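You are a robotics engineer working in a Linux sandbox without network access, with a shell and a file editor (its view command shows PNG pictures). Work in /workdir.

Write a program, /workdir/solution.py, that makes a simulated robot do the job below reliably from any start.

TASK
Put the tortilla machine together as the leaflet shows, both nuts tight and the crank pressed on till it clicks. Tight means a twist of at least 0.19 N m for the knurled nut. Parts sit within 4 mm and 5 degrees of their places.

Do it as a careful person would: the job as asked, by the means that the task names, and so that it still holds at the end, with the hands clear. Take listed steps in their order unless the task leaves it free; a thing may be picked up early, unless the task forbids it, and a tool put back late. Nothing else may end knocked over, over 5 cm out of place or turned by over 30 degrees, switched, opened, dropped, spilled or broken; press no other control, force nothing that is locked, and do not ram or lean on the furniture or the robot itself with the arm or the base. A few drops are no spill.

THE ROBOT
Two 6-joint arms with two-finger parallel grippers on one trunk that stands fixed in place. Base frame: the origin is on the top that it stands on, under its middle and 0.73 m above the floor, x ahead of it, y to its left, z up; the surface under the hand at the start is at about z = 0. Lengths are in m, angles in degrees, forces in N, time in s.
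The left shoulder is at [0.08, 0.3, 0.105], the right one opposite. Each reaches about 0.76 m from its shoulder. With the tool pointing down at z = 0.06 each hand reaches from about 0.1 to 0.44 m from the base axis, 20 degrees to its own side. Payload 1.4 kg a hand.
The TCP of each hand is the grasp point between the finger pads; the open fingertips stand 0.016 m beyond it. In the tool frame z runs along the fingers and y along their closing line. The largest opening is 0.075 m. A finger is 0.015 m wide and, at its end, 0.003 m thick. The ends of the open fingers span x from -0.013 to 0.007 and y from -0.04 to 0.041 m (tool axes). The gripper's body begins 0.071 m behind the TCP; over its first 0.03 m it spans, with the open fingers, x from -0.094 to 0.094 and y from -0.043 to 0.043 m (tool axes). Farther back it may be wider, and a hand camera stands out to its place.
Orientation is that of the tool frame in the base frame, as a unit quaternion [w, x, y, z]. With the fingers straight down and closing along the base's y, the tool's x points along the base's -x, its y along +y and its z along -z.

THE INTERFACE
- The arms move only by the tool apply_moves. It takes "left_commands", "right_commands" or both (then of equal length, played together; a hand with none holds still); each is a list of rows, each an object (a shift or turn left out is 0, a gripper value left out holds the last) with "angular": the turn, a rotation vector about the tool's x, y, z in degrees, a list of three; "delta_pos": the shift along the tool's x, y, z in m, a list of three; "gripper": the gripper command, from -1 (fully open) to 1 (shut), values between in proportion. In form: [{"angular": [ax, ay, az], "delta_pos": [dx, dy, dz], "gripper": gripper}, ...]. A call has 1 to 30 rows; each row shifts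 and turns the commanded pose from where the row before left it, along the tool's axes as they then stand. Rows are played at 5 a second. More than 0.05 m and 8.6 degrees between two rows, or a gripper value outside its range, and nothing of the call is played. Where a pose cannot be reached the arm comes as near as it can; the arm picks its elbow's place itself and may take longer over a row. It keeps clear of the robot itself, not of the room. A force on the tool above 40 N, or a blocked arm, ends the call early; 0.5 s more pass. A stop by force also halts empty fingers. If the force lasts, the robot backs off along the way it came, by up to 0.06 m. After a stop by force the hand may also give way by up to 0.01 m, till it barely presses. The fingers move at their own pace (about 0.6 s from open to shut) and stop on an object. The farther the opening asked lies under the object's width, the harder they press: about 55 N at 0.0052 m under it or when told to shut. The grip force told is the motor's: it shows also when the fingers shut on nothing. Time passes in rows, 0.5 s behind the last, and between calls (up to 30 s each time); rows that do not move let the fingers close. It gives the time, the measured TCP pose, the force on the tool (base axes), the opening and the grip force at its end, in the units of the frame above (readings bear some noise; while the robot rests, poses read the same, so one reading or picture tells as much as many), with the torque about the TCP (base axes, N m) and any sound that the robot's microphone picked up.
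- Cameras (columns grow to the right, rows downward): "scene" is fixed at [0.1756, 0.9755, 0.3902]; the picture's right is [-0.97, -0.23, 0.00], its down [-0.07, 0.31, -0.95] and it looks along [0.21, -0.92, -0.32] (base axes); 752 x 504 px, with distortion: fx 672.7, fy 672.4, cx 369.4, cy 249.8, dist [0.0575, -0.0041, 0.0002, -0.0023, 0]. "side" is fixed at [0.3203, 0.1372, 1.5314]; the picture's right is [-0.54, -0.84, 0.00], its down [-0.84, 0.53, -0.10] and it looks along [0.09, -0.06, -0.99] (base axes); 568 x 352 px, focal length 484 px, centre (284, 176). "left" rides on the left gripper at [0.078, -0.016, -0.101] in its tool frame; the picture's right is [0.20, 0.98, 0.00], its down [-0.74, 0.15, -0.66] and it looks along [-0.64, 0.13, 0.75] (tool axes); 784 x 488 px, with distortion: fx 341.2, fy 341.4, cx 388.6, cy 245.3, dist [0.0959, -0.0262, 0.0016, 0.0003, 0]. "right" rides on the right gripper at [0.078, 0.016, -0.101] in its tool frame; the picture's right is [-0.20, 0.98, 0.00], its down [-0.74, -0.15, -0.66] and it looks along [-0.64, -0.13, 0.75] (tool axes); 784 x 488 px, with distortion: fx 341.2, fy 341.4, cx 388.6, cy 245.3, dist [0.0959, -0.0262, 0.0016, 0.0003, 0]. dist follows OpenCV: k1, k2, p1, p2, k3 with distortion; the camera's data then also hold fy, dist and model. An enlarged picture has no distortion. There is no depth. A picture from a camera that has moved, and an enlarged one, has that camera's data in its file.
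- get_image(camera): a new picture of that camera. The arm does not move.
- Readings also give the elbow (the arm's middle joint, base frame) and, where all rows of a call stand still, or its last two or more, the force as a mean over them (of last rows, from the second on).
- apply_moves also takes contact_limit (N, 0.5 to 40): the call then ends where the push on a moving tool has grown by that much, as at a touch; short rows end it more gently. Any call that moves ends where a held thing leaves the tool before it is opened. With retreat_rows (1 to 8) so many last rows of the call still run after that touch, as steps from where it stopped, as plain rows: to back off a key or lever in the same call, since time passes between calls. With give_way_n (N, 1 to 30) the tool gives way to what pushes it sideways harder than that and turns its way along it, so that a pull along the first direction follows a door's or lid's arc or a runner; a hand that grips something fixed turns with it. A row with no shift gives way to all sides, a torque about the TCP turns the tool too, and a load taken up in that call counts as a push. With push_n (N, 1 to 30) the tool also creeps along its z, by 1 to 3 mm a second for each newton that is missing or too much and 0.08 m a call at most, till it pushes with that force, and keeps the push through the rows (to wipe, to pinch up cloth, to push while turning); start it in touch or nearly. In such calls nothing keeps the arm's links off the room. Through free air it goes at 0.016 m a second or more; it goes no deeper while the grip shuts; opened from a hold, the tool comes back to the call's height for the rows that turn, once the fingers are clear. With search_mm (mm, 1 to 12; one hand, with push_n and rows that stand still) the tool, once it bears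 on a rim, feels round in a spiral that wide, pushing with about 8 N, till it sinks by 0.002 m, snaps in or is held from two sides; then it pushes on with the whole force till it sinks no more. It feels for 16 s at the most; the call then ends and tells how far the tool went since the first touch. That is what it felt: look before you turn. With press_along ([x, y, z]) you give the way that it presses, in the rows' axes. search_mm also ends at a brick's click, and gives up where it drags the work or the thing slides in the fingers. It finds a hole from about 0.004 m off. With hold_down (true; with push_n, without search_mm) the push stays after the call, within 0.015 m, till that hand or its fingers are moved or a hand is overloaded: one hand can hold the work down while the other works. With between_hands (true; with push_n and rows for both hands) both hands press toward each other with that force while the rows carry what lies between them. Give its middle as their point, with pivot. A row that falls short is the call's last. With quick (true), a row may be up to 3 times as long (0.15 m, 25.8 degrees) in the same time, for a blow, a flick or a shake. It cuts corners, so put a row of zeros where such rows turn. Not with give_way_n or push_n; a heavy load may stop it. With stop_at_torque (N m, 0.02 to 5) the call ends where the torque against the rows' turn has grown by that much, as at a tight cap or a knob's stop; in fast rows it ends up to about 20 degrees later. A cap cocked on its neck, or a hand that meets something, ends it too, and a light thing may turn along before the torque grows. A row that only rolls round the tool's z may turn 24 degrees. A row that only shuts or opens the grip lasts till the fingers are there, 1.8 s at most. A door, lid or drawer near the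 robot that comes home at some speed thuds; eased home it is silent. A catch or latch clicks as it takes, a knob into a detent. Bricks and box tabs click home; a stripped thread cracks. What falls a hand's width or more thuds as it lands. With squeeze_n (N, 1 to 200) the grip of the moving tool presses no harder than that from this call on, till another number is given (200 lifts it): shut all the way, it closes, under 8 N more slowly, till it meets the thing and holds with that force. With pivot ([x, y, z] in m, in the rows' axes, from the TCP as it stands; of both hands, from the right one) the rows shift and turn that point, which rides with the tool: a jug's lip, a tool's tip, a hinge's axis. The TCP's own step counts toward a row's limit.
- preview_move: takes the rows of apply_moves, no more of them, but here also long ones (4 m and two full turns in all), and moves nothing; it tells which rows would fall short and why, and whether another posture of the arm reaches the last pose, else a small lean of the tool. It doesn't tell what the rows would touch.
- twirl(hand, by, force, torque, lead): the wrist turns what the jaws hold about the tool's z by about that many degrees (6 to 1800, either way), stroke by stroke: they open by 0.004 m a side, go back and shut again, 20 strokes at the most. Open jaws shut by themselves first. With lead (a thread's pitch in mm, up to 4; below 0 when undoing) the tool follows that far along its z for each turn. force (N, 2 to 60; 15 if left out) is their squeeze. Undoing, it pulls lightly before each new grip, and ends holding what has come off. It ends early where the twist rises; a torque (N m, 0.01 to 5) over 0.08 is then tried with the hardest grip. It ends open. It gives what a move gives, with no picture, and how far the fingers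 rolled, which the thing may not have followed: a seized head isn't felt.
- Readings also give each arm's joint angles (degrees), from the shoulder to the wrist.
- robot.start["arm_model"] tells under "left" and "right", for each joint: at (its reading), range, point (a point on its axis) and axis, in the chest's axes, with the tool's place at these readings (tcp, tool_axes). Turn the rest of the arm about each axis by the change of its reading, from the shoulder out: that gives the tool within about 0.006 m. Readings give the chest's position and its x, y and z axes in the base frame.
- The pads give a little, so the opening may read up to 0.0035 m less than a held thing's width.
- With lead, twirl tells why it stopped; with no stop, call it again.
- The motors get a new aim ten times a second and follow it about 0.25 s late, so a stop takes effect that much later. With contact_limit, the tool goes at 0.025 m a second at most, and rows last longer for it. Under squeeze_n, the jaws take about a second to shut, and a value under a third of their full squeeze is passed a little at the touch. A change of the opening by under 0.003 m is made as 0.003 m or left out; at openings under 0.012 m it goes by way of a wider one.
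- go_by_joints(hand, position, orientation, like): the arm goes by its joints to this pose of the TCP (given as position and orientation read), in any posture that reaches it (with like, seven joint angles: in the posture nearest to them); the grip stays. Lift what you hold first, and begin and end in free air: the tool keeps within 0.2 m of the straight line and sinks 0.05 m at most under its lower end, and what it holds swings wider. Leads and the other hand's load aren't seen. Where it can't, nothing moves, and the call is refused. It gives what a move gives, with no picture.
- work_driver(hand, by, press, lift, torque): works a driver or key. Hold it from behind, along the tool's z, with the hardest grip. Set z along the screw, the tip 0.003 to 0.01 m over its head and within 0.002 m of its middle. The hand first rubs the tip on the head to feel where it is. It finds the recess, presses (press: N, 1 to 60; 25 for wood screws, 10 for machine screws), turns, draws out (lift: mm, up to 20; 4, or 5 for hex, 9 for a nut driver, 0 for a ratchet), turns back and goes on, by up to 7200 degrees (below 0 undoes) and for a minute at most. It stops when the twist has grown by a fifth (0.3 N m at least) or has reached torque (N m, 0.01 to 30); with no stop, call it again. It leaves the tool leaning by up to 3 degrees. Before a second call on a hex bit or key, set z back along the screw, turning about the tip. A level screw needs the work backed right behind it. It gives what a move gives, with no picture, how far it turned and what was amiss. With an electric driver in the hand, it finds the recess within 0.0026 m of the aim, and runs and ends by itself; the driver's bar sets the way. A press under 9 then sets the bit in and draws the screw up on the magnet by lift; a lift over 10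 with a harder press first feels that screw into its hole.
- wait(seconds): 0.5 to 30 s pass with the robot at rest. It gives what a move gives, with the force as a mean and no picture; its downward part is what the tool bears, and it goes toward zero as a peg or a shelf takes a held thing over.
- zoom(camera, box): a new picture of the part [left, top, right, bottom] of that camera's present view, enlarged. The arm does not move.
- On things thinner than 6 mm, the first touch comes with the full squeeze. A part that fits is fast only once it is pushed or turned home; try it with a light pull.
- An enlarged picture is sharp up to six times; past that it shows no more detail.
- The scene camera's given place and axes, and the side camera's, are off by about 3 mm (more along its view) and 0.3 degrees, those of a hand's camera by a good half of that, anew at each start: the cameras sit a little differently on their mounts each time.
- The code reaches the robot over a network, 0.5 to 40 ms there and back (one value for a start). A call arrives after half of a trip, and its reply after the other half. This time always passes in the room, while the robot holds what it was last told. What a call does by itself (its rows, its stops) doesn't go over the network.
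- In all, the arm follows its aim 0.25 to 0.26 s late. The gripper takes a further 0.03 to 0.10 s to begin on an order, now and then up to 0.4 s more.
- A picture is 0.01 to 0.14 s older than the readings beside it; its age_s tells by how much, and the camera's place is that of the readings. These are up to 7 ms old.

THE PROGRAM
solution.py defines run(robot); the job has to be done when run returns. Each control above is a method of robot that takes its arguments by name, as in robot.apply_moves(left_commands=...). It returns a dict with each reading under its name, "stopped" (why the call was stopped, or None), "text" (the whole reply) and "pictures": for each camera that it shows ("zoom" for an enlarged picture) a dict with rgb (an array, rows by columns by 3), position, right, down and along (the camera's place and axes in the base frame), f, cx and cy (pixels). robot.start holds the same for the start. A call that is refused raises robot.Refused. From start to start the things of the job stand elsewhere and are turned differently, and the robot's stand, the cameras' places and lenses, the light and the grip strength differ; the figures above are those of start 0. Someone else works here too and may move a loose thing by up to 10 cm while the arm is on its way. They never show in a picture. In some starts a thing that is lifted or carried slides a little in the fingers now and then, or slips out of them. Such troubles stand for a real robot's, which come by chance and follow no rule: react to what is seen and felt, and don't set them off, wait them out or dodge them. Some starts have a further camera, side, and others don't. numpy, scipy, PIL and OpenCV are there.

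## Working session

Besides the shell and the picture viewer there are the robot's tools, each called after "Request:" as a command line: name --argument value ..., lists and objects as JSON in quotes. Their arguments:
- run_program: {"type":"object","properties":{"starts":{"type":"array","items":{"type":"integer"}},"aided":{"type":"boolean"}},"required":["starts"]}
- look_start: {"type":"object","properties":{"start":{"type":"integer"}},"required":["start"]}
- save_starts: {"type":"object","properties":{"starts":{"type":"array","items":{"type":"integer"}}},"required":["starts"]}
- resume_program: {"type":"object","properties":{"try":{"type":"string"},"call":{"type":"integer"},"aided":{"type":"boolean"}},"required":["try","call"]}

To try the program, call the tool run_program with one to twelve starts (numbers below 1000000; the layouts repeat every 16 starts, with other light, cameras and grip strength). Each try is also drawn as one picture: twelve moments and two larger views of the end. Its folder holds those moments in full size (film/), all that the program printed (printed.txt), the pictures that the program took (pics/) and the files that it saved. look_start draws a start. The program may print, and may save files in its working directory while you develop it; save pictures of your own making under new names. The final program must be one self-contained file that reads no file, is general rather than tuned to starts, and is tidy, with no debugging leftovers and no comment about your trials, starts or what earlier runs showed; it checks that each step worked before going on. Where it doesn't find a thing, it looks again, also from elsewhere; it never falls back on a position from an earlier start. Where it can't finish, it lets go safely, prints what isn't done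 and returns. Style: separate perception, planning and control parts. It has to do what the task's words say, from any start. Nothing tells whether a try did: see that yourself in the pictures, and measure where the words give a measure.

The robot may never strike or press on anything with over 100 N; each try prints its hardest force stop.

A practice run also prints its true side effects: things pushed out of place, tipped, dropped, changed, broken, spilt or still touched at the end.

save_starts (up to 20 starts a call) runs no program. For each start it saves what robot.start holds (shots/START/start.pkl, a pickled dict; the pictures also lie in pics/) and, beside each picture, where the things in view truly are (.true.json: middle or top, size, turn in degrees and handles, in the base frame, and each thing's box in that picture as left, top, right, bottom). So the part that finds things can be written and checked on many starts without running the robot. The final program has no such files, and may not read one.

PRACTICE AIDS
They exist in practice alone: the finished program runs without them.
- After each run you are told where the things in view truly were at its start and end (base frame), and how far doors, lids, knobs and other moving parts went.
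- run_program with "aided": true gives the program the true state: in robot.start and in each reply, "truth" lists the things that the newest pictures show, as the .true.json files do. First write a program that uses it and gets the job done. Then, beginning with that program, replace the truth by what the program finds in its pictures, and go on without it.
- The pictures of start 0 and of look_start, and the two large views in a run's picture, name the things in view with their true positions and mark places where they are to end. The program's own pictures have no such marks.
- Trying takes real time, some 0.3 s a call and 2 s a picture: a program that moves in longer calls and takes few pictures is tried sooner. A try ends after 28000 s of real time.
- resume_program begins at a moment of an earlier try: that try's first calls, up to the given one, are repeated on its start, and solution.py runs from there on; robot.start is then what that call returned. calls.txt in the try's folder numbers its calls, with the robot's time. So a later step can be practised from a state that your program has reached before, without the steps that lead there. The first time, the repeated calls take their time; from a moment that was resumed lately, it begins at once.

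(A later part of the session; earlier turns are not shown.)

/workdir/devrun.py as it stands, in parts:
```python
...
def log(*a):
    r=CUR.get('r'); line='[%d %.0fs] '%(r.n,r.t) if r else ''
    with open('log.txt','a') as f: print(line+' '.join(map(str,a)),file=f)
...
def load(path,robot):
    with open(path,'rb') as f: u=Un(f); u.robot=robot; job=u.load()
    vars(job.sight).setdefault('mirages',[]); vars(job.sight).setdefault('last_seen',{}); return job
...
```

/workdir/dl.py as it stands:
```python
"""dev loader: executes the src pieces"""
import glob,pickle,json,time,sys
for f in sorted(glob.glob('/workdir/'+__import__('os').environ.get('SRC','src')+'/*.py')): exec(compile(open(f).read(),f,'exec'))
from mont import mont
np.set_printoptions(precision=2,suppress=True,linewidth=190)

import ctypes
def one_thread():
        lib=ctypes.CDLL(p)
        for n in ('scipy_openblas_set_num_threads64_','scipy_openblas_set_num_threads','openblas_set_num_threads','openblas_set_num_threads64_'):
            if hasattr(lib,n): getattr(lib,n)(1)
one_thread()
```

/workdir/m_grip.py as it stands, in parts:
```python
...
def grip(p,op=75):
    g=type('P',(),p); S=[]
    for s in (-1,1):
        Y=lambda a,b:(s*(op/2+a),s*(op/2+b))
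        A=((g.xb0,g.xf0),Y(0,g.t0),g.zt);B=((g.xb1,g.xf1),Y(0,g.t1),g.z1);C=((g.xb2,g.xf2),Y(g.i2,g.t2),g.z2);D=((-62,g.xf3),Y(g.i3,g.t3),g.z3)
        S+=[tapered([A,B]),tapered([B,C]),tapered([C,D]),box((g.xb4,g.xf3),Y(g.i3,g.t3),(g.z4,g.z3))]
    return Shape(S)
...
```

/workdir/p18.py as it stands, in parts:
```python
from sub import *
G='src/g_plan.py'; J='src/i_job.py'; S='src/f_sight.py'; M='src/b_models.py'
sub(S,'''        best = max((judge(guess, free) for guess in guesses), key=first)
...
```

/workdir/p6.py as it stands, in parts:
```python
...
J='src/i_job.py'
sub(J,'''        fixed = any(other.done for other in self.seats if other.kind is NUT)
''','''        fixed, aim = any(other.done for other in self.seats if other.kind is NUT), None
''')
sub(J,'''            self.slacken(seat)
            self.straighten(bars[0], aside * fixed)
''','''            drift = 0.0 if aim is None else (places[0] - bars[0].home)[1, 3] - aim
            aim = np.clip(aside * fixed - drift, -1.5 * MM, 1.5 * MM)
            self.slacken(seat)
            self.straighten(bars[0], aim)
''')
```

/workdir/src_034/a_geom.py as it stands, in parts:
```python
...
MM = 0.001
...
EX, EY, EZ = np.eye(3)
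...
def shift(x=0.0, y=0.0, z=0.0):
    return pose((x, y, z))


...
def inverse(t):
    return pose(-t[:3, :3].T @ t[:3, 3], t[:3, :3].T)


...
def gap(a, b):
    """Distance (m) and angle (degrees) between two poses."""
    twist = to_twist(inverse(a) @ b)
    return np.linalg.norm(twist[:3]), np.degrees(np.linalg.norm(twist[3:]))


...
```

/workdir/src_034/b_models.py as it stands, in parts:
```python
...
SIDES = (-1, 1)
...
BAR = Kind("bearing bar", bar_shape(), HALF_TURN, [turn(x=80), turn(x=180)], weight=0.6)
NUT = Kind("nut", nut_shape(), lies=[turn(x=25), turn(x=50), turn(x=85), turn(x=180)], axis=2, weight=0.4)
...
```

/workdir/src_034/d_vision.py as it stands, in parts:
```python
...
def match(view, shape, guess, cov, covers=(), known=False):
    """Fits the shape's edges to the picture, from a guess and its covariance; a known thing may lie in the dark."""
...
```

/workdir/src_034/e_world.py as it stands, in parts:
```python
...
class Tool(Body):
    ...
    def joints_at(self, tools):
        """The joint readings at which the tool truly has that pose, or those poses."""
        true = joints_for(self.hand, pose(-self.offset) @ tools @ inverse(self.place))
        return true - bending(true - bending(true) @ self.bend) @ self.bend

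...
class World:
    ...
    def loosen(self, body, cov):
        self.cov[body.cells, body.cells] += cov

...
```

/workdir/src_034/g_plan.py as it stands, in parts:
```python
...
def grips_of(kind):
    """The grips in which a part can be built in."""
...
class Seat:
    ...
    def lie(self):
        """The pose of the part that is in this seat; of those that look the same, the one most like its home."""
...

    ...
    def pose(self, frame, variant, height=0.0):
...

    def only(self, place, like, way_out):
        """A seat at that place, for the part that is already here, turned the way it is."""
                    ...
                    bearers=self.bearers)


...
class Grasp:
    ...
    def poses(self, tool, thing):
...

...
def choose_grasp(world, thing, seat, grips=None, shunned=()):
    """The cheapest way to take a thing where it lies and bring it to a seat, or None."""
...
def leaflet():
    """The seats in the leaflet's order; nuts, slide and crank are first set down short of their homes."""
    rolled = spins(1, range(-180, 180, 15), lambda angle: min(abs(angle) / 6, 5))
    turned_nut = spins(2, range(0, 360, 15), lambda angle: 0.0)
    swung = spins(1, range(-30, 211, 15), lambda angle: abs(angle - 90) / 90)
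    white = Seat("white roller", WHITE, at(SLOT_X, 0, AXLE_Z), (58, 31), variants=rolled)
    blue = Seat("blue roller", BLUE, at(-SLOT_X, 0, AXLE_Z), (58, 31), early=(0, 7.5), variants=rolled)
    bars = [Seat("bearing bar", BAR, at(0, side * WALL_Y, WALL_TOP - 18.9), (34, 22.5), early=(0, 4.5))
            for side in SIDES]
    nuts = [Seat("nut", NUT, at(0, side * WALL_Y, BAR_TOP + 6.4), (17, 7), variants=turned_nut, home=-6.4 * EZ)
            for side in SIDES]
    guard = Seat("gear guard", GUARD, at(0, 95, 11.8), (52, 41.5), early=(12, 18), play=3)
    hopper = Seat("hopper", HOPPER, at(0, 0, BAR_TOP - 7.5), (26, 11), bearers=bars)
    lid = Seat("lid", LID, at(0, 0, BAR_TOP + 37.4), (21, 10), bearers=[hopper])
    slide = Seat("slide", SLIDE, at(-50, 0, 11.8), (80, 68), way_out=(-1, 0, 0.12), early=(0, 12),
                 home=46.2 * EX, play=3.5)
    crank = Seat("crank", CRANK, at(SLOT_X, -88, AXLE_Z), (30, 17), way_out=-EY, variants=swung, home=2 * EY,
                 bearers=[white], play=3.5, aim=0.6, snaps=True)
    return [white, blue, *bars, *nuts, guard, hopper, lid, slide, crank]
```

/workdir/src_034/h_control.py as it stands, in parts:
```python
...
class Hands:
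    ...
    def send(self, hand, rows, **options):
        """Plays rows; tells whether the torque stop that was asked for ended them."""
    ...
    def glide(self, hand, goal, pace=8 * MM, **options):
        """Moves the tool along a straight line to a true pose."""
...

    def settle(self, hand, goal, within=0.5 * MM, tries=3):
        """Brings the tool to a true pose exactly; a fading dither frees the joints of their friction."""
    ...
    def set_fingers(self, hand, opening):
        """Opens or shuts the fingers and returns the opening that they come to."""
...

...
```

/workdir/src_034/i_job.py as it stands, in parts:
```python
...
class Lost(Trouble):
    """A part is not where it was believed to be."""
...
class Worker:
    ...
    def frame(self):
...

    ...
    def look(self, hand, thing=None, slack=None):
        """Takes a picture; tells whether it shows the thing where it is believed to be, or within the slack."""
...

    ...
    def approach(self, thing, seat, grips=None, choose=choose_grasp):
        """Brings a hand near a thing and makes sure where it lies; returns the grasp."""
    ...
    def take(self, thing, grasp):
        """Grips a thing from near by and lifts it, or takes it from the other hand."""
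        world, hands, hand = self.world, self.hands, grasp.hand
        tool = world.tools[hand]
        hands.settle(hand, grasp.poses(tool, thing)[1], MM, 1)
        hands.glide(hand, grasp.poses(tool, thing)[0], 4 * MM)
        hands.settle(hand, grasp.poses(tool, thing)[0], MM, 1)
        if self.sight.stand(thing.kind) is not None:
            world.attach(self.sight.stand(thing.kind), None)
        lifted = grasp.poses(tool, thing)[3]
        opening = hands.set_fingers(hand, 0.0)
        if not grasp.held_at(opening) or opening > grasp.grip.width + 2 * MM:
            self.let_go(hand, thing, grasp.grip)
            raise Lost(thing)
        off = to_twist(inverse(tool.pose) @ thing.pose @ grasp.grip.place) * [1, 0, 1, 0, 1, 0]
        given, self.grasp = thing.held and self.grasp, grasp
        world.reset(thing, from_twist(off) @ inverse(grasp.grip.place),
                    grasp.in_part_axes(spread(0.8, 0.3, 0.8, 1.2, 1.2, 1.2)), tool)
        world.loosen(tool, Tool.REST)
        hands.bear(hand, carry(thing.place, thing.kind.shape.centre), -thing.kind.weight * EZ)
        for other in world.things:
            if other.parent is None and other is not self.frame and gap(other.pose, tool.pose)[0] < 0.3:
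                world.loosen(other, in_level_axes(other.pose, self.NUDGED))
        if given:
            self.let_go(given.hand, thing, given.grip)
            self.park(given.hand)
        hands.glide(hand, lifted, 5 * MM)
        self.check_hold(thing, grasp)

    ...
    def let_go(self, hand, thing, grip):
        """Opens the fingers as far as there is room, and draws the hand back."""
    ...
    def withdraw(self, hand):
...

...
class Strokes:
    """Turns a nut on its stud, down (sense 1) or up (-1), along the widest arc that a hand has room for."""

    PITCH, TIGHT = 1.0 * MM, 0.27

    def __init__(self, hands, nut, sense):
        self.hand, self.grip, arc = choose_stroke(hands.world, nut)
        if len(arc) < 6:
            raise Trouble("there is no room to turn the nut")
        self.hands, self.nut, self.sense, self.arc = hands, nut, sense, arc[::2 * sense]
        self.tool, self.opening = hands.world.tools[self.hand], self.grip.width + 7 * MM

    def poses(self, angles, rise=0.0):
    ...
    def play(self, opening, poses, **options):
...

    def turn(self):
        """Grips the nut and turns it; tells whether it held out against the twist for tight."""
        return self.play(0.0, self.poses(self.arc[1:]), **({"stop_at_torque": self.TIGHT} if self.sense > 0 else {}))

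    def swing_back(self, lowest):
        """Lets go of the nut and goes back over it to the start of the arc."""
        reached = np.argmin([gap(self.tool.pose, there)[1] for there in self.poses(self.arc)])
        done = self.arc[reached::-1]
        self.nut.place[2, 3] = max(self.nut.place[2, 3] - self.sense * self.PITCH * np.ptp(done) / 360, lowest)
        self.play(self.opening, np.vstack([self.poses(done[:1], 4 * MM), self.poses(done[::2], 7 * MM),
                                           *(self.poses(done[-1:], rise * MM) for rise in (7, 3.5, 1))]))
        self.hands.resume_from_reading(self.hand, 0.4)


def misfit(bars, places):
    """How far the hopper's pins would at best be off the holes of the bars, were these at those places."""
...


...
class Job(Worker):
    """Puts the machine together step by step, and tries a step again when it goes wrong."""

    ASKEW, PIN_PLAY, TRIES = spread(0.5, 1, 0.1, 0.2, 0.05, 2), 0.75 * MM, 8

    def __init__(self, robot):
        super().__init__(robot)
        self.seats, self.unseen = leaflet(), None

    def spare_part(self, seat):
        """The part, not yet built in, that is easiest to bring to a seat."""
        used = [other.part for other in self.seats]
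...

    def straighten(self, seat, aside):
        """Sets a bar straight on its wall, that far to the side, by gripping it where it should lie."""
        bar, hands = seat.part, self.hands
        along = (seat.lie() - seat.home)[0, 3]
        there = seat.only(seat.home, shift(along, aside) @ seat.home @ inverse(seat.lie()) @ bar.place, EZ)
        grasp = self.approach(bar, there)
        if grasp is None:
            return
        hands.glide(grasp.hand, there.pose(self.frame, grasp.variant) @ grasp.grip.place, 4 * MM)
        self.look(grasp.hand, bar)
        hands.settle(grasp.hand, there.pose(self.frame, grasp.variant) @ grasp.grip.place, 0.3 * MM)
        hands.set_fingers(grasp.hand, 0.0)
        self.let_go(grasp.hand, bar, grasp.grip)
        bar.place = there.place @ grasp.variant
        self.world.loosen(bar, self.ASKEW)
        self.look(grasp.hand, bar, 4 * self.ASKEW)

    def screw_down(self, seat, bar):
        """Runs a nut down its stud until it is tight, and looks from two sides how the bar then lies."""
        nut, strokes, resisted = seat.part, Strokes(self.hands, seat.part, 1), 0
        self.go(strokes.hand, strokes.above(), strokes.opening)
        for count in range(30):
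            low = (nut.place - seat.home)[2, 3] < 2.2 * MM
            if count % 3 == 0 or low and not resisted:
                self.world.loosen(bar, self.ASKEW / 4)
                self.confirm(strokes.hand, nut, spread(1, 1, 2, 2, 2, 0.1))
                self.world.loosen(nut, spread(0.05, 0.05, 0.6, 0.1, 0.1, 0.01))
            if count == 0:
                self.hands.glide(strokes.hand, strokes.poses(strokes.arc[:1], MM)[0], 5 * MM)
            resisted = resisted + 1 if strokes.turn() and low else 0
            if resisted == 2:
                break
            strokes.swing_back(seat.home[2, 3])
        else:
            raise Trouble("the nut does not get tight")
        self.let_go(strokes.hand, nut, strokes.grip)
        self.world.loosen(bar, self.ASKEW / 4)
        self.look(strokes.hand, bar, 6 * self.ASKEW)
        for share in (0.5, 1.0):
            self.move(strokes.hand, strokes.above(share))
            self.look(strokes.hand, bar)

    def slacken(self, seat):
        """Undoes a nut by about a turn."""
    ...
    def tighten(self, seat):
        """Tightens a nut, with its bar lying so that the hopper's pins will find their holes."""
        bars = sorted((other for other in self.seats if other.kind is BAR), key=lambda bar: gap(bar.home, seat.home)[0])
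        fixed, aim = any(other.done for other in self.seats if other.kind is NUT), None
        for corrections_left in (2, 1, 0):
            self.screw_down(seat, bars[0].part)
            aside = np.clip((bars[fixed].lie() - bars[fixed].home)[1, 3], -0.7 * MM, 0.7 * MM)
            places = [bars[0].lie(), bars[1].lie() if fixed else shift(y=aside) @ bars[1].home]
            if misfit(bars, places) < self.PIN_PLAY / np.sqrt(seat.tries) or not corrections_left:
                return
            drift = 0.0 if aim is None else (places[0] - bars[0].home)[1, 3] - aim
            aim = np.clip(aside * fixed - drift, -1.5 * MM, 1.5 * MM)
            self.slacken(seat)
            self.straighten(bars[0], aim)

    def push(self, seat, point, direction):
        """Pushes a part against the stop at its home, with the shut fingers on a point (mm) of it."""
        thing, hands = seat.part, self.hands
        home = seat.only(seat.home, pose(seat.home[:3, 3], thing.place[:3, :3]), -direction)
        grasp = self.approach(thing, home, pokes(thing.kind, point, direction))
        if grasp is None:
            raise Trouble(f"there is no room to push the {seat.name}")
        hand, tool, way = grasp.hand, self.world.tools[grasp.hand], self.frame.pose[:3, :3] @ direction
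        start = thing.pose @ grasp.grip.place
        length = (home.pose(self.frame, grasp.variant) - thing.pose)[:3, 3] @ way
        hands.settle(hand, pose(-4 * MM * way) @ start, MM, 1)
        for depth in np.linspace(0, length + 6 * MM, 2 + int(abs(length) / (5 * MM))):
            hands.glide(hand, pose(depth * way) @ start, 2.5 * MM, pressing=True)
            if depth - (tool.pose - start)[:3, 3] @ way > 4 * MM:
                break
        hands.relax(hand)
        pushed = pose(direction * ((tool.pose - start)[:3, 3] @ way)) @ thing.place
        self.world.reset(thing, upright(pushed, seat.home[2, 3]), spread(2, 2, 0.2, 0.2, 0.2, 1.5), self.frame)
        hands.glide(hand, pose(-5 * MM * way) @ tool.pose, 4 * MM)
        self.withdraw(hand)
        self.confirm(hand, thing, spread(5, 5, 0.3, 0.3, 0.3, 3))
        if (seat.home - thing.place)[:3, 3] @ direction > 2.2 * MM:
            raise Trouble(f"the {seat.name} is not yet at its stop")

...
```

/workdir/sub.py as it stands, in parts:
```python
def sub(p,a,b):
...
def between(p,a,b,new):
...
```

```bash
cd /workdir && awk '/DONE lid/{f=1} f' runs/035_start803/log.txt | grep -v KEY | cut -c1-190 | head -70
```

```text
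[557 1022s] DONE lid (0.3 -0.0 148.2|0.4 1.6 -178.9)
[557 1022s] == checkpoint lid cpu 138 mem 326
[560 1028s]  look r slide merit 0.74  moved (-3.3 -10.9 0.4|-0.6 -3.8 -0.2) at (-11.2 -260.8 14.7|0.1 -3.9 2.8) s(1.3 1.2 1.0|0.4 0.4 0.3) -
[562 1030s]  look r slide merit 0.74  moved (-0.1 0.4 -0.7|-0.1 -0.2 -0.1) at (-11.3 -260.4 14.0|0.0 -4.2 2.7) s(1.3 1.1 0.7|0.3 0.3 0.3) -
[564 1032s]  look r slide merit 0.69  moved (-0.3 -0.1 -0.0|-0.1 0.1 -0.1) at (-11.6 -260.6 13.9|-0.0 -4.1 2.6) s(1.2 1.1 0.6|0.3 0.2 0.3) -
[564 1032s] approach slide right c0.0 rel0.0 w5.8 (-59.0 -2.0 28.5|-127.3 127.3 0.0) 
[568 1038s] STOP apply_moves stopped in row 2 (right hand): the force on the tool passed its limit at 45 N (the readings are from after the stop); the commanded pose is now the measured one
[568 1038s] PRINT slide: the right hand was stopped (stopped in row 2 (right hand): the force on the tool passed its limit at 45 N (the readings are from after the stop); the commanded pose 
[568 1038s] FAILED slide 
[568 1038s] == checkpoint slide cpu 139 mem 326
[570 1039s]  look r slide merit 0.73  moved (-0.1 -0.2 0.4|0.0 -0.0 -0.0) at (-11.7 -260.7 14.3|-0.0 -4.1 2.6) s(1.2 1.1 0.5|0.2 0.2 0.3) -
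[572 1040s]  look r slide merit 0.69  moved (1.0 0.0 -3.9|-0.7 -2.1 -0.3) at (-10.4 -260.6 10.5|-0.6 -6.1 2.3) s(1.3 1.1 0.5|0.4 0.3 0.3) -
[572 1040s] approach slide right c0.0 rel0.0 w5.8 (-59.0 -2.0 28.5|-127.3 127.3 0.0) 
[576 1046s] STOP apply_moves stopped in row 3 (right hand): the force on the tool passed its limit at 43 N (the readings are from after the stop); the commanded pose is now the measured one
[576 1046s] PRINT slide: the right hand was stopped (stopped in row 3 (right hand): the force on the tool passed its limit at 43 N (the readings are from after the stop); the commanded pose 
[576 1046s] FAILED slide 
[576 1046s] == checkpoint slide cpu 140 mem 326
[578 1047s]  look r slide merit 0.72  moved (-0.0 0.2 0.1|0.1 -0.3 0.1) at (-10.5 -260.4 10.5|-0.5 -6.4 2.4) s(1.2 1.1 0.5|0.3 0.2 0.3) -
[580 1049s]  look r slide merit 0.70  moved (0.1 -0.1 -0.3|0.0 -0.2 -0.0) at (-10.3 -260.5 10.3|-0.5 -6.6 2.3) s(1.2 1.1 0.4|0.3 0.2 0.3) -
[580 1049s] approach slide right c0.0 rel0.0 w5.8 (-59.0 -2.0 28.5|-127.3 127.3 0.0) 
[584 1054s] STOP apply_moves stopped in row 2 (right hand): the force on the tool passed its limit at 42 N (the readings are from after the stop); the commanded pose is now the measured one
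[584 1054s] PRINT slide: the right hand was stopped (stopped in row 2 (right hand): the force on the tool passed its limit at 42 N (the readings are from after the stop); the commanded pose 
[584 1054s] FAILED slide 
[584 1054s] == checkpoint slide cpu 140 mem 326
[586 1056s]  look r slide merit 0.71  moved (-0.7 -0.8 0.3|0.2 -1.0 0.1) at (-11.0 -261.3 10.5|-0.2 -7.7 2.4) s(1.2 1.2 0.6|0.4 0.3 0.3) -
[588 1057s]  look r slide merit 0.70  moved (0.2 -0.5 -0.7|-0.2 0.2 -0.2) at (-10.7 -261.8 9.9|-0.4 -7.4 2.3) s(1.2 1.2 0.6|0.4 0.3 0.3) -
[588 1057s] approach slide right c0.0 rel0.0 w5.8 (-59.0 -2.0 28.5|-127.3 127.3 0.0) 
[592 1063s] STOP apply_moves stopped in row 4 (right hand): the force on the tool passed its limit at 41 N (the readings are from after the stop); the commanded pose is now the measured one
[592 1063s] PRINT slide: the right hand was stopped (stopped in row 4 (right hand): the force on the tool passed its limit at 41 N (the readings are from after the stop); the commanded pose 
[592 1063s] FAILED slide 
[592 1063s] == checkpoint slide cpu 141 mem 326
[594 1065s]  look r slide merit 0.62  moved (22.7 -5.4 -1.4|0.4 -1.1 -0.5) at (12.2 -266.3 11.4|0.1 -8.5 1.8) s(1.4 1.4 1.0|0.4 0.4 0.4) -
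[596 1067s]  look r slide merit 0.69  moved (0.8 -2.7 4.7|-0.5 2.5 -0.3) at (12.3 -269.0 16.1|-0.4 -6.0 1.4) s(1.5 1.5 1.1|0.4 0.4 0.4) -
[598 1068s]  look r slide merit 0.68  moved (0.1 -0.1 0.1|-0.1 -0.1 -0.0) at (12.5 -269.1 16.2|-0.5 -6.1 1.4) s(1.5 1.4 1.1|0.4 0.4 0.4) -
[600 1070s]  look r slide merit 0.66  moved (0.1 -0.1 -0.1|-0.0 0.3 0.0) at (12.6 -269.2 16.1|-0.5 -5.8 1.4) s(1.5 1.4 1.1|0.3 0.3 0.3) -
[600 1070s] approach slide right c0.0 rel0.0 w5.8 (-59.0 -2.0 28.5|-127.3 127.3 0.0) 
[605 1078s]  fingers r 0.0 -> 0.0 F 44.9
[607 1081s] PRINT slide: the slide is not where it was
[607 1081s] FAILED slide 
[607 1081s] == checkpoint slide cpu 142 mem 326
[607 1081s] search [ 336. -184.   16.] ['slide']
[613 1093s] searched; missing []
[615 1099s]  look r slide merit 0.81  moved (0.1 0.0 -0.1|0.1 -0.0 0.1) at (46.4 -268.7 11.8|-0.9 -0.2 1.4) s(0.3 0.3 0.4|0.2 0.2 0.1) -
[617 1101s]  look r slide merit 0.82  moved (0.7 -1.0 -0.5|0.4 0.0 -0.2) at (47.1 -269.7 11.3|-0.5 -0.2 1.2) s(0.7 0.7 0.7|0.4 0.4 0.3) -
[617 1101s] approach slide right c0.0 rel0.0 w5.8 (-59.0 -2.0 28.5|-127.3 127.3 0.0) 
[621 1107s]  fingers r 0.0 -> 5.4 F 59.0
[623 1109s]  look r slide merit 0.80  moved (-0.1 1.4 -0.2|-0.0 -0.4 -0.1) at (45.0 -269.7 37.7|-0.8 -0.3 1.4) s(1.5 1.6 1.6|0.5 0.5 0.5) -
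[625 1116s]  look r slide merit 0.76  moved (-0.9 1.6 -7.4|-0.2 0.7 -0.6) at (-130.6 -0.2 14.7|-0.1 0.6 -0.6) s(0.3 0.4 0.4|0.3 0.3 0.3) fram 0.71/853
[628 1118s]  look r slide merit 0.73  moved (0.8 0.2 0.1|-0.1 0.1 -0.1) at (-117.6 -0.0 20.1|-0.4 0.2 -0.3) s(0.2 0.3 0.3|0.3 0.3 0.2) fram 0.72/1037
[642 1132s]  lower 68.0->-1.0: 1.9 [-3. -3. -1.]
[644 1133s]  look r slide merit 0.74  moved (1.0 -0.5 -1.4|0.3 0.7 0.4) at (-51.8 -0.2 12.1|0.4 0.6 0.6) s(0.3 0.3 0.3|0.3 0.3 0.2) fram 0.78/1109
[647 1136s]  look r slide merit 0.72  moved (-0.3 0.0 0.9|0.3 -0.1 0.5) at (-52.1 -0.2 12.7|0.7 0.5 1.1) s(0.3 0.3 0.4|0.4 0.3 0.2) hopp 0.82/1573
[650 1151s]  look l slide merit 0.70  moved (0.8 -0.3 0.2|-0.3 -0.6 0.1) at (-51.4 -0.5 12.8|0.4 -0.2 1.2) s(0.2 0.2 0.2|0.2 0.2 0.2) hopp 0.68/1780
[652 1152s]  look l slide merit 0.69  moved (1.7 3.4 0.0|0.1 -0.5 0.8) at (-49.7 2.9 12.9|0.5 -0.6 2.0) s(0.4 0.3 0.3|0.3 0.3 0.3) hopp 0.65/1541
[652 1152s] approach slide left c2.7 rel0.0 w0.0 (-72.8 -0.6 28.3|112.6 99.4 24.5) 
[669 1172s]  look l slide merit 0.65  moved (0.6 -3.9 0.2|-0.0 -0.1 -1.2) at (-3.7 -0.9 12.0|-0.0 -0.1 0.8) s(0.4 0.3 0.2|0.2 0.2 0.3) hopp 0.61/1947
[669 1172s] DONE slide (-3.7 -0.9 12.0|-0.0 -0.1 0.8)
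[669 1172s] == checkpoint slide cpu 155 mem 326
[673 1184s]  look r crank merit 0.03 NOT TAKEN moved (0.0 0.0 0.0|0.0 0.0 0.0) at (-21.7 -385.4 16.1|-0.9 -0.2 2.8) s(3.7 3.7 0.5|0.3 0.4 1.5) -
[673 1184s] PRINT crank: the crank is not where it was
[673 1184s] FAILED crank 
[673 1184s] == checkpoint crank cpu 156 mem 326
[673 1184s] search [ 301. -301.   17.] ['crank']
[679 1193s] searched; missing []
[681 1199s]  look r crank merit 0.80  moved (-0.4 -0.1 0.2|-0.8 0.7 0.1) at (14.0 -393.3 16.1|-0.2 -1.0 0.9) s(0.8 0.5 0.9|0.6 0.5 0.3) -
[683 1201s]  look r crank merit 0.68  moved (-0.0 0.0 0.1|-0.2 0.2 0.1) at (13.9 -393.3 16.2|-0.4 -0.8 1.0) s(0.8 0.5 0.9|0.5 0.5 0.3) -
[683 1201s] approach crank right c2.5 rel0.0 w4.8 (19.5 -22.8 10.0|0.0 180.0 0.0) 
[687 1207s]  fingers r 0.0 -> 4.1 F 59.3
[689 1209s]  look r crank merit 0.76  moved (1.3 1.2 1.3|0.3 -0.1 0.1) at (15.3 -391.4 45.1|0.0 -0.8 1.4) s(1.5 1.4 1.5|0.8 0.9 0.5) -
[691 1215s]  look r crank merit 0.74  moved (0.8 -0.8 -0.8|-0.5 -0.1 -0.1) at (23.7 -117.9 76.9|-1.0 -14.8 -0.1) s(0.3 0.2 0.5|0.7 0.7 0.3) bear 0.88/696
```

```bash
cd /workdir && cat > t70.py <<'EOF'
# forces and lag in the calls between 'approach' and 'fingers'
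import pickle,re,glob,sys,numpy as np
from scipy.spatial.transform import Rotation as R
def moves(d):
    out={}
    with open(d+'/moves.pkl','rb') as f:
        while True:
            try: n,k,rep,held=pickle.load(f); out[n]=(k,rep)
            except EOFError: return out
for d in sorted(glob.glob('runs/035_*')+glob.glob('runs/033_*')):
    M=moves(d); L=open(d+'/log.txt').read().split('\n'); res=[]
    for i,l in enumerate(L):
        m=re.match(r'\[(\d+) \d+s\] approach (.*) (left|right) c.* w([\d.]+)',l)
        if not m or float(m[4])==0: continue
        n=int(m[1]); h=m[3]; n2=int(re.match(r'\[(\d+)',L[i+1])[1])
        if 'look' in L[i+1]: continue
        prev=M[max(k for k in M if k<=n)][1]; s=[]
        for k in range(n+1,n2+1):
            if k not in M: continue
            rows=M[k][0][h+'_commands']; rep=M[k][1]
            q=prev[h+'_orientation']; Rm=R.from_quat([*q[1:],q[0]]).as_matrix()
            cmd=sum(r.get('delta_pos',[0,0,0])[2] for r in rows); got=(np.array(rep[h+'_position'])-prev[h+'_position'])@Rm[:,2]
            s.append('%d:%.1f/%.1f F%.0f'%(len(rows),cmd*1e3,got*1e3,-np.array(rep[h+'_contact_force'])@Rm[:,2])); prev=rep
        res.append((m[2],s))
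    if '803' in d or '800' in d:
        for r in res: print(d[-3:],*r)
EOF
python t70.py
```

```text
800 white roller ['7:-1.2/1.0 F-0', '5:18.3/16.0 F1', '2:0.0/1.6 F1']
800 blue roller ['7:-1.6/-0.4 F0', '4:17.0/15.9 F2', '2:0.0/0.2 F0']
800 bearing bar ['7:-2.3/0.4 F-0', '4:16.3/14.0 F1', '7:-1.7/-1.2 F-0', '2:0.0/-0.1 F-1']
800 bearing bar ['7:-3.8/-1.2 F1', '5:19.3/16.4 F1', '7:-3.0/-0.2 F-0', '2:0.0/-0.1 F-1']
800 nut ['7:-2.1/0.1 F-1', '4:17.3/15.2 F1', '7:-1.5/0.2 F-1', '2:0.0/0.0 F-0']
800 nut ['7:-2.0/2.4 F-0', '4:18.2/15.1 F1', '7:-2.9/-1.3 F0', '2:0.0/-0.1 F0']
800 gear guard ['7:-2.0/-2.1 F0', '5:19.5/19.4 F-3', '7:-5.3/-3.8 F-2', '2:0.0/-0.0 F0']
800 hopper ['7:-2.6/-0.8 F-0', '4:17.3/15.8 F3', '2:0.0/0.1 F1']
800 lid ['7:-1.3/2.1 F0', '4:18.3/15.1 F0', '2:0.0/0.8 F1']
800 slide ['7:-1.7/0.8 F-0', '4:17.1/15.6 F1', '2:0.0/-0.0 F1']
800 crank ['7:-1.5/1.0 F0', '4:17.5/15.9 F-0', '7:-2.2/-0.1 F-1', '2:0.0/-0.1 F0']
803 white roller ['7:-3.5/-1.7 F-0', '4:17.7/14.7 F1', '7:-1.5/1.0 F-0', '2:0.0/-0.2 F1']
803 blue roller ['4:16.5/14.8 F2', '7:-0.5/-0.0 F-0', '2:0.0/0.1 F1']
803 bearing bar ['7:-0.9/2.1 F0', '4:18.1/17.2 F0', '7:-3.1/-0.1 F-1', '2:0.0/-0.2 F1']
803 bearing bar ['7:1.0/3.8 F-0', '4:18.2/15.0 F1', '7:-3.0/-0.2 F-0', '2:0.0/0.0 F-0']
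803 nut ['7:-2.5/-0.7 F-1', '4:17.2/14.3 F0', '7:-1.0/1.6 F-0', '2:0.0/0.1 F0']
803 nut ['7:-2.6/-1.8 F-1', '5:18.0/16.5 F0', '2:0.0/0.8 F1']
803 gear guard ['7:-0.9/1.4 F-2', '5:15.7/17.1 F1', '7:0.2/1.0 F0', '2:0.0/-0.2 F1']
803 hopper ['7:-1.6/1.4 F0', '4:18.5/15.6 F2', '7:-2.5/-3.1 F1', '2:0.0/0.5 F1']
803 lid ['7:-2.1/-0.7 F0', '5:18.3/16.5 F0', '2:0.0/0.3 F1']
803 slide ['7:0.5/0.2 F3', '5:20.0/1.4 F20', '3:15.6/3.2 F32', '7:10.6/-5.0 F2']
803 slide ['2:7.1/0.9 F13', '7:5.1/0.4 F13', '6:24.0/4.2 F31', '3:16.6/-5.2 F3']
803 slide ['2:7.3/0.4 F13', '7:5.2/0.6 F17', '6:24.1/4.8 F34', '3:16.3/-6.1 F3']
803 slide ['2:7.8/0.5 F15', '7:5.7/0.7 F18', '6:24.6/9.5 F31', '4:11.3/-5.7 F3']
803 slide ['7:-0.1/0.5 F2', '5:18.5/1.3 F16', '3:14.4/2.5 F27', '7:10.3/4.1 F30', '2:0.0/0.2 F28']
803 slide ['7:-2.0/0.3 F0', '4:17.6/15.5 F1', '7:-1.9/0.1 F-0', '2:0.0/0.0 F-0']
803 crank ['7:-2.9/-1.9 F-0', '5:18.5/16.0 F0', '7:-1.7/1.1 F0', '2:0.0/-0.3 F0']
```

```bash
cd /workdir && cat sub.py t49.py && cat > p20.py <<'EOF'
from sub import *
J='src/i_job.py'
sub(J,'''        hands.glide(hand, grasp.poses(tool, thing)[0], 4 * MM)
        hands.settle(hand, grasp.poses(tool, thing)[0], MM, 1)
''','''        hands.glide(hand, grasp.poses(tool, thing)[0], 4 * MM)
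        if gap(tool.pose, grasp.poses(tool, thing)[0])[0] > 7 * MM:
            self.withdraw(hand)
            raise Lost(thing, "is in the fingers' way")
        hands.settle(hand, grasp.poses(tool, thing)[0], MM, 1)
''')
sub(J,'''    PITCH, TIGHT = 1.0 * MM, 0.27
''','''    PITCH, SNUG, TIGHT = 1.0 * MM, 0.27, 0.34
''')
between(J,'''    def turn(self):
        """Grips the nut''','''    def swing_back''','''    def reached(self, angles):
        """The number of the angle that the hand has got to."""
        return np.argmin([gap(self.tool.pose, there)[1] for there in self.poses(angles)])

    def turn(self):
        """Grips the nut and turns it briskly; tells whether it seemed to have got snug."""
        return self.play(0.0, self.poses(self.arc[1:]), **({"stop_at_torque": self.SNUG} if self.sense > 0 else {}))

    def pull_tight(self):
        """Grips the nut and twists it slowly, again and again; tells whether it came to stand against the twist."""
        self.hands.set_fingers(self.hand, 0.0)
        degrees, stops = np.arange(self.arc[0], self.arc[-1], -1), 0
        for _ in range(5):
            before, ahead = self.tool.pose, degrees[self.reached(degrees):][:30]
            rows = self.hands.rows(self.hand, self.tool.joints_at(self.poses(ahead)))
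            stops = stops + 1 if self.hands.send(self.hand, rows, stop_at_torque=self.TIGHT) else 0
            if stops > 1 and gap(before, self.tool.pose)[1] < 2.5:
                return True
        return False

''')
sub(J,'''        reached = np.argmin([gap(self.tool.pose, there)[1] for there in self.poses(self.arc)])
        done = self.arc[reached::-1]
''','''        done = self.arc[self.reached(self.arc)::-1]
''')
sub(J,'''        nut, strokes, resisted = seat.part, Strokes(self.hands, seat.part, 1), 0
''','''        nut, strokes, snug = seat.part, Strokes(self.hands, seat.part, 1), False
''')
sub(J,'''low and not resisted:''','''low and not snug:''')
sub(J,'''            resisted = resisted + 1 if strokes.turn() and low else 0
            if resisted == 2:
                break
''','''            if snug and strokes.pull_tight():
                break
            snug = not snug and strokes.turn() and low
''')
between(J,'''    def straighten(self, seat, aside):''','''    def screw_down''','''    def pinch(self, seat, end, aside):
        """Brings one end of a loose bar that far to the side, by closing the fingers on it; tells whether it could."""
        bar, hands = seat.part, self.hands
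        along = (seat.lie() - seat.home)[0, 3]
        there = seat.only(seat.home, shift(along, aside) @ seat.home @ inverse(seat.lie()) @ bar.place, EZ)
        grasp = self.approach(bar, there, [grip for grip in grips_of(BAR) if (bar.place @ grip.place)[0, 3] / end > 0.7])
        if grasp is None:
            return False
        hands.glide(grasp.hand, there.pose(self.frame, grasp.variant) @ grasp.grip.place, 4 * MM)
        self.look(grasp.hand, bar)
        hands.settle(grasp.hand, there.pose(self.frame, grasp.variant) @ grasp.grip.place, 0.3 * MM)
        hands.set_fingers(grasp.hand, 0.0)
        self.let_go(grasp.hand, bar, grasp.grip)
        self.world.loosen(bar, self.ASKEW)
        self.look(grasp.hand, bar, 4 * self.ASKEW)
        return True

    def straighten(self, seat, aside):
        """Sets a loose bar straight on its wall, that far to the side, end by end."""
        ends, aim = np.array(SIDES) * 36 * MM, aside

        def errors():
            return (seat.lie() - seat.home)[1, 3] + ends * seat.lie()[1, 0] - aside

        for _ in range(5):
            worse = np.argmax(np.abs(errors()))
            if abs(errors()[worse]) < 0.35 * MM or not self.pinch(seat, ends[worse], aim):
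                return
            aim -= np.clip(0.5 * errors()[worse], -0.4 * MM, 0.4 * MM)

''')
between(J,'''        fixed, aim = any(other.done''','''    def push(self''','''        fixed = any(other.done for other in self.seats if other.kind is NUT)
        for corrections_left in (2, 1, 0):
            self.screw_down(seat, bars[0].part)
            aside = np.clip((bars[fixed].lie() - bars[fixed].home)[1, 3], -0.7 * MM, 0.7 * MM)
            places = [bars[0].lie(), bars[1].lie() if fixed else shift(y=aside) @ bars[1].home]
            if misfit(bars, places) < self.PIN_PLAY / np.sqrt(seat.tries) or not corrections_left:
                return
            self.slacken(seat)
            self.straighten(bars[0], aside * fixed)

''')
sub(J,'0.75 * MM, 8','0.85 * MM, 8')
G='src/g_plan.py'
sub(G,'''variants=turned_nut, home=-6.4 * EZ)
            for side in SIDES]''','''variants=turned_nut, home=-6.4 * EZ)
            for side in SIDES[::-1]]''')
EOF
python p20.py && grep -n "def between" -A8 sub.py; sed -n '/def pinch(/,/def push/p' src/i_job.py
```

```text
def sub(p,a,b):
    p='/workdir/'+p; s=open(p).read(); assert s.count(a)==1,(p,a,s.count(a)); open(p,'w').write(s.replace(a,b))
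def between(p,a,b,new):
    p='/workdir/'+p; s=open(p).read(); i=s.index(a); j=s.index(b,i); open(p,'w').write(s[:i]+new+s[j:])
from t25 import *
import resource
for run in sys.argv[1:]:
    t0=time.process_time()
    s,w,si,shots=offline(run); S=shots[1:9]+shots[10:]
    a=resource.getrusage(0).ru_maxrss/1e3
    si.discover_missing(S); si.discover_rack([shots[0],shots[9]])
    print(run,compare(w,truth_list(s%16)),w.rack[:2,3].round(3),'mem %.0f %.0f cpu %.0f'%(a,resource.getrusage(0).ru_maxrss/1e3,time.process_time()-t0))
    del shots,S,si,w
3:def between(p,a,b,new):
4-    p='/workdir/'+p; s=open(p).read(); i=s.index(a); j=s.index(b,i); open(p,'w').write(s[:i]+new+s[j:])
    def pinch(self, seat, end, aside):
        """Brings one end of a loose bar that far to the side, by closing the fingers on it; tells whether it could."""
        bar, hands = seat.part, self.hands
        along = (seat.lie() - seat.home)[0, 3]
        there = seat.only(seat.home, shift(along, aside) @ seat.home @ inverse(seat.lie()) @ bar.place, EZ)
        grasp = self.approach(bar, there, [grip for grip in grips_of(BAR) if (bar.place @ grip.place)[0, 3] / end > 0.7])
        if grasp is None:
            return False
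        hands.glide(grasp.hand, there.pose(self.frame, grasp.variant) @ grasp.grip.place, 4 * MM)
        self.look(grasp.hand, bar)
        hands.settle(grasp.hand, there.pose(self.frame, grasp.variant) @ grasp.grip.place, 0.3 * MM)
        hands.set_fingers(grasp.hand, 0.0)
        self.let_go(grasp.hand, bar, grasp.grip)
        self.world.loosen(bar, self.ASKEW)
        self.look(grasp.hand, bar, 4 * self.ASKEW)
        return True

    def straighten(self, seat, aside):
        """Sets a loose bar straight on its wall, that far to the side, end by end."""
        ends, aim = np.array(SIDES) * 36 * MM, aside

        def errors():
            return (seat.lie() - seat.home)[1, 3] + ends * seat.lie()[1, 0] - aside

        for _ in range(5):
            worse = np.argmax(np.abs(errors()))
            if abs(errors()[worse]) < 0.35 * MM or not self.pinch(seat, ends[worse], aim):
                return
            aim -= np.clip(0.5 * errors()[worse], -0.4 * MM, 0.4 * MM)

    def screw_down(self, seat, bar):
        """Runs a nut down its stud until it is tight, and looks from two sides how the bar then lies."""
        nut, strokes, snug = seat.part, Strokes(self.hands, seat.part, 1), False
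        self.go(strokes.hand, strokes.above(), strokes.opening)
        for count in range(30):
            low = (nut.place - seat.home)[2, 3] < 2.2 * MM
            if count % 3 == 0 or low and not snug:
                self.world.loosen(bar, self.ASKEW / 4)
                self.confirm(strokes.hand, nut, spread(1, 1, 2, 2, 2, 0.1))
                self.world.loosen(nut, spread(0.05, 0.05, 0.6, 0.1, 0.1, 0.01))
            if count == 0:
                self.hands.glide(strokes.hand, strokes.poses(strokes.arc[:1], MM)[0], 5 * MM)
            if snug and strokes.pull_tight():
                break
            snug = not snug and strokes.turn() and low
            strokes.swing_back(seat.home[2, 3])
        else:
            raise Trouble("the nut does not get tight")
        self.let_go(strokes.hand, nut, strokes.grip)
        self.world.loosen(bar, self.ASKEW / 4)
        self.look(strokes.hand, bar, 6 * self.ASKEW)
        for share in (0.5, 1.0):
            self.move(strokes.hand, strokes.above(share))
            self.look(strokes.hand, bar)

    def slacken(self, seat):
        """Undoes a nut by about a turn."""
        strokes = Strokes(self.hands, seat.part, -1)
        self.go(strokes.hand, strokes.above(), strokes.opening)
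        self.confirm(strokes.hand, seat.part, spread(1, 1, 2, 2, 2, 0.1))
        self.hands.glide(strokes.hand, strokes.poses(strokes.arc[:1], MM)[0], 5 * MM)
        for _ in range(2):
            strokes.turn()
            strokes.swing_back(seat.home[2, 3])
        self.withdraw(strokes.hand)

    def tighten(self, seat):
        """Tightens a nut, with its bar lying so that the hopper's pins will find their holes."""
        bars = sorted((other for other in self.seats if other.kind is BAR), key=lambda bar: gap(bar.home, seat.home)[0])
        fixed = any(other.done for other in self.seats if other.kind is NUT)
        for corrections_left in (2, 1, 0):
            self.screw_down(seat, bars[0].part)
            aside = np.clip((bars[fixed].lie() - bars[fixed].home)[1, 3], -0.7 * MM, 0.7 * MM)
            places = [bars[0].lie(), bars[1].lie() if fixed else shift(y=aside) @ bars[1].home]
            if misfit(bars, places) < self.PIN_PLAY / np.sqrt(seat.tries) or not corrections_left:
                return
            self.slacken(seat)
            self.straighten(bars[0], aside * fixed)

    def push(self, seat, point, direction):
```

```bash
cd /workdir && cat > t71.py <<'EOF'
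from devrun import *
import glob,re
for d in sorted(glob.glob('runs/033_*')+glob.glob('runs/035_*')):
    L=[int(re.match(r'\[(\d+)',l)[1]) for l in open(d+'/log.txt') if 'checkpoint nut' in l]
    job=load(d+'/st/%d.pkl'%L[1],None); out=[]
    for seat in job.seats[2:4]:
        bar=seat.part
        there=seat.only(seat.home,seat.home@inverse(seat.lie())@bar.place,EZ)
        for end in(-.036,.036):
            g=choose_grasp(job.world,bar,there,[grip for grip in grips_of(BAR) if (bar.place @ grip.place)[0, 3] / end > 0.7])
            out.append('-' if g is None else '%s c%.1f x%.0f'%(g.hand[0],g.cost,(bar.place@g.grip.place)[0,3]*1e3))
    print(d[-8:],'fy %.3f'%job.frame.pose[1,3],out)
EOF
python t71.py
```

```text
start109 fy 0.032 ['l c4.7 x-42', '-', 'l c4.8 x-41', 'l c9.9 x34']
start110 fy -0.065 ['r c4.5 x-39', 'r c9.3 x35', 'r c5.1 x-41', '-']
start111 fy -0.018 ['r c4.5 x-41', '-', 'l c5.7 x-42', '-']
start112 fy 0.031 ['r c4.7 x-42', '-', 'l c5.0 x-42', '-']
start113 fy 0.031 ['r c4.7 x-41', '-', 'l c6.3 x-41', 'l c11.9 x34']
start114 fy 0.129 ['l c5.8 x-42', '-', 'l c6.5 x-41', 'l c12.3 x35']
start115 fy 0.084 ['l c4.9 x-42', '-', 'l c5.7 x-41', 'l c10.6 x34']
start116 fy -0.018 ['r c4.5 x-40', 'r c11.1 x34', 'l c5.9 x-41', '-']
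start117 fy 0.034 ['r c4.7 x-41', '-', 'l c5.0 x-41', '-']
start125 fy 0.033 ['l c4.9 x-42', '-', 'l c6.1 x-41', 'l c10.3 x35']
start800 fy 0.032 ['r c5.3 x-42', '-', 'l c5.3 x-41', '-']
start801 fy 0.033 ['r c7.0 x-42', '-', 'l c5.8 x-39', 'l c11.9 x34']
start802 fy 0.126 ['l c4.6 x-42', '-', 'l c5.0 x-41', 'l c12.2 x34']
start803 fy 0.085 ['r c5.6 x-42', '-', 'l c7.5 x-41', 'l c11.3 x34']
start804 fy -0.018 ['r c5.5 x-40', 'r c10.4 x34', 'l c5.1 x-41', '-']
start805 fy 0.032 ['r c5.7 x-40', '-', 'l c6.8 x-41', '-']
start811 fy 0.133 ['l c4.4 x-40', 'l c10.8 x33', 'l c4.8 x-42', 'l c11.6 x34']
start815 fy -0.019 ['r c5.5 x-40', '-', 'l c4.6 x-42', '-']
```

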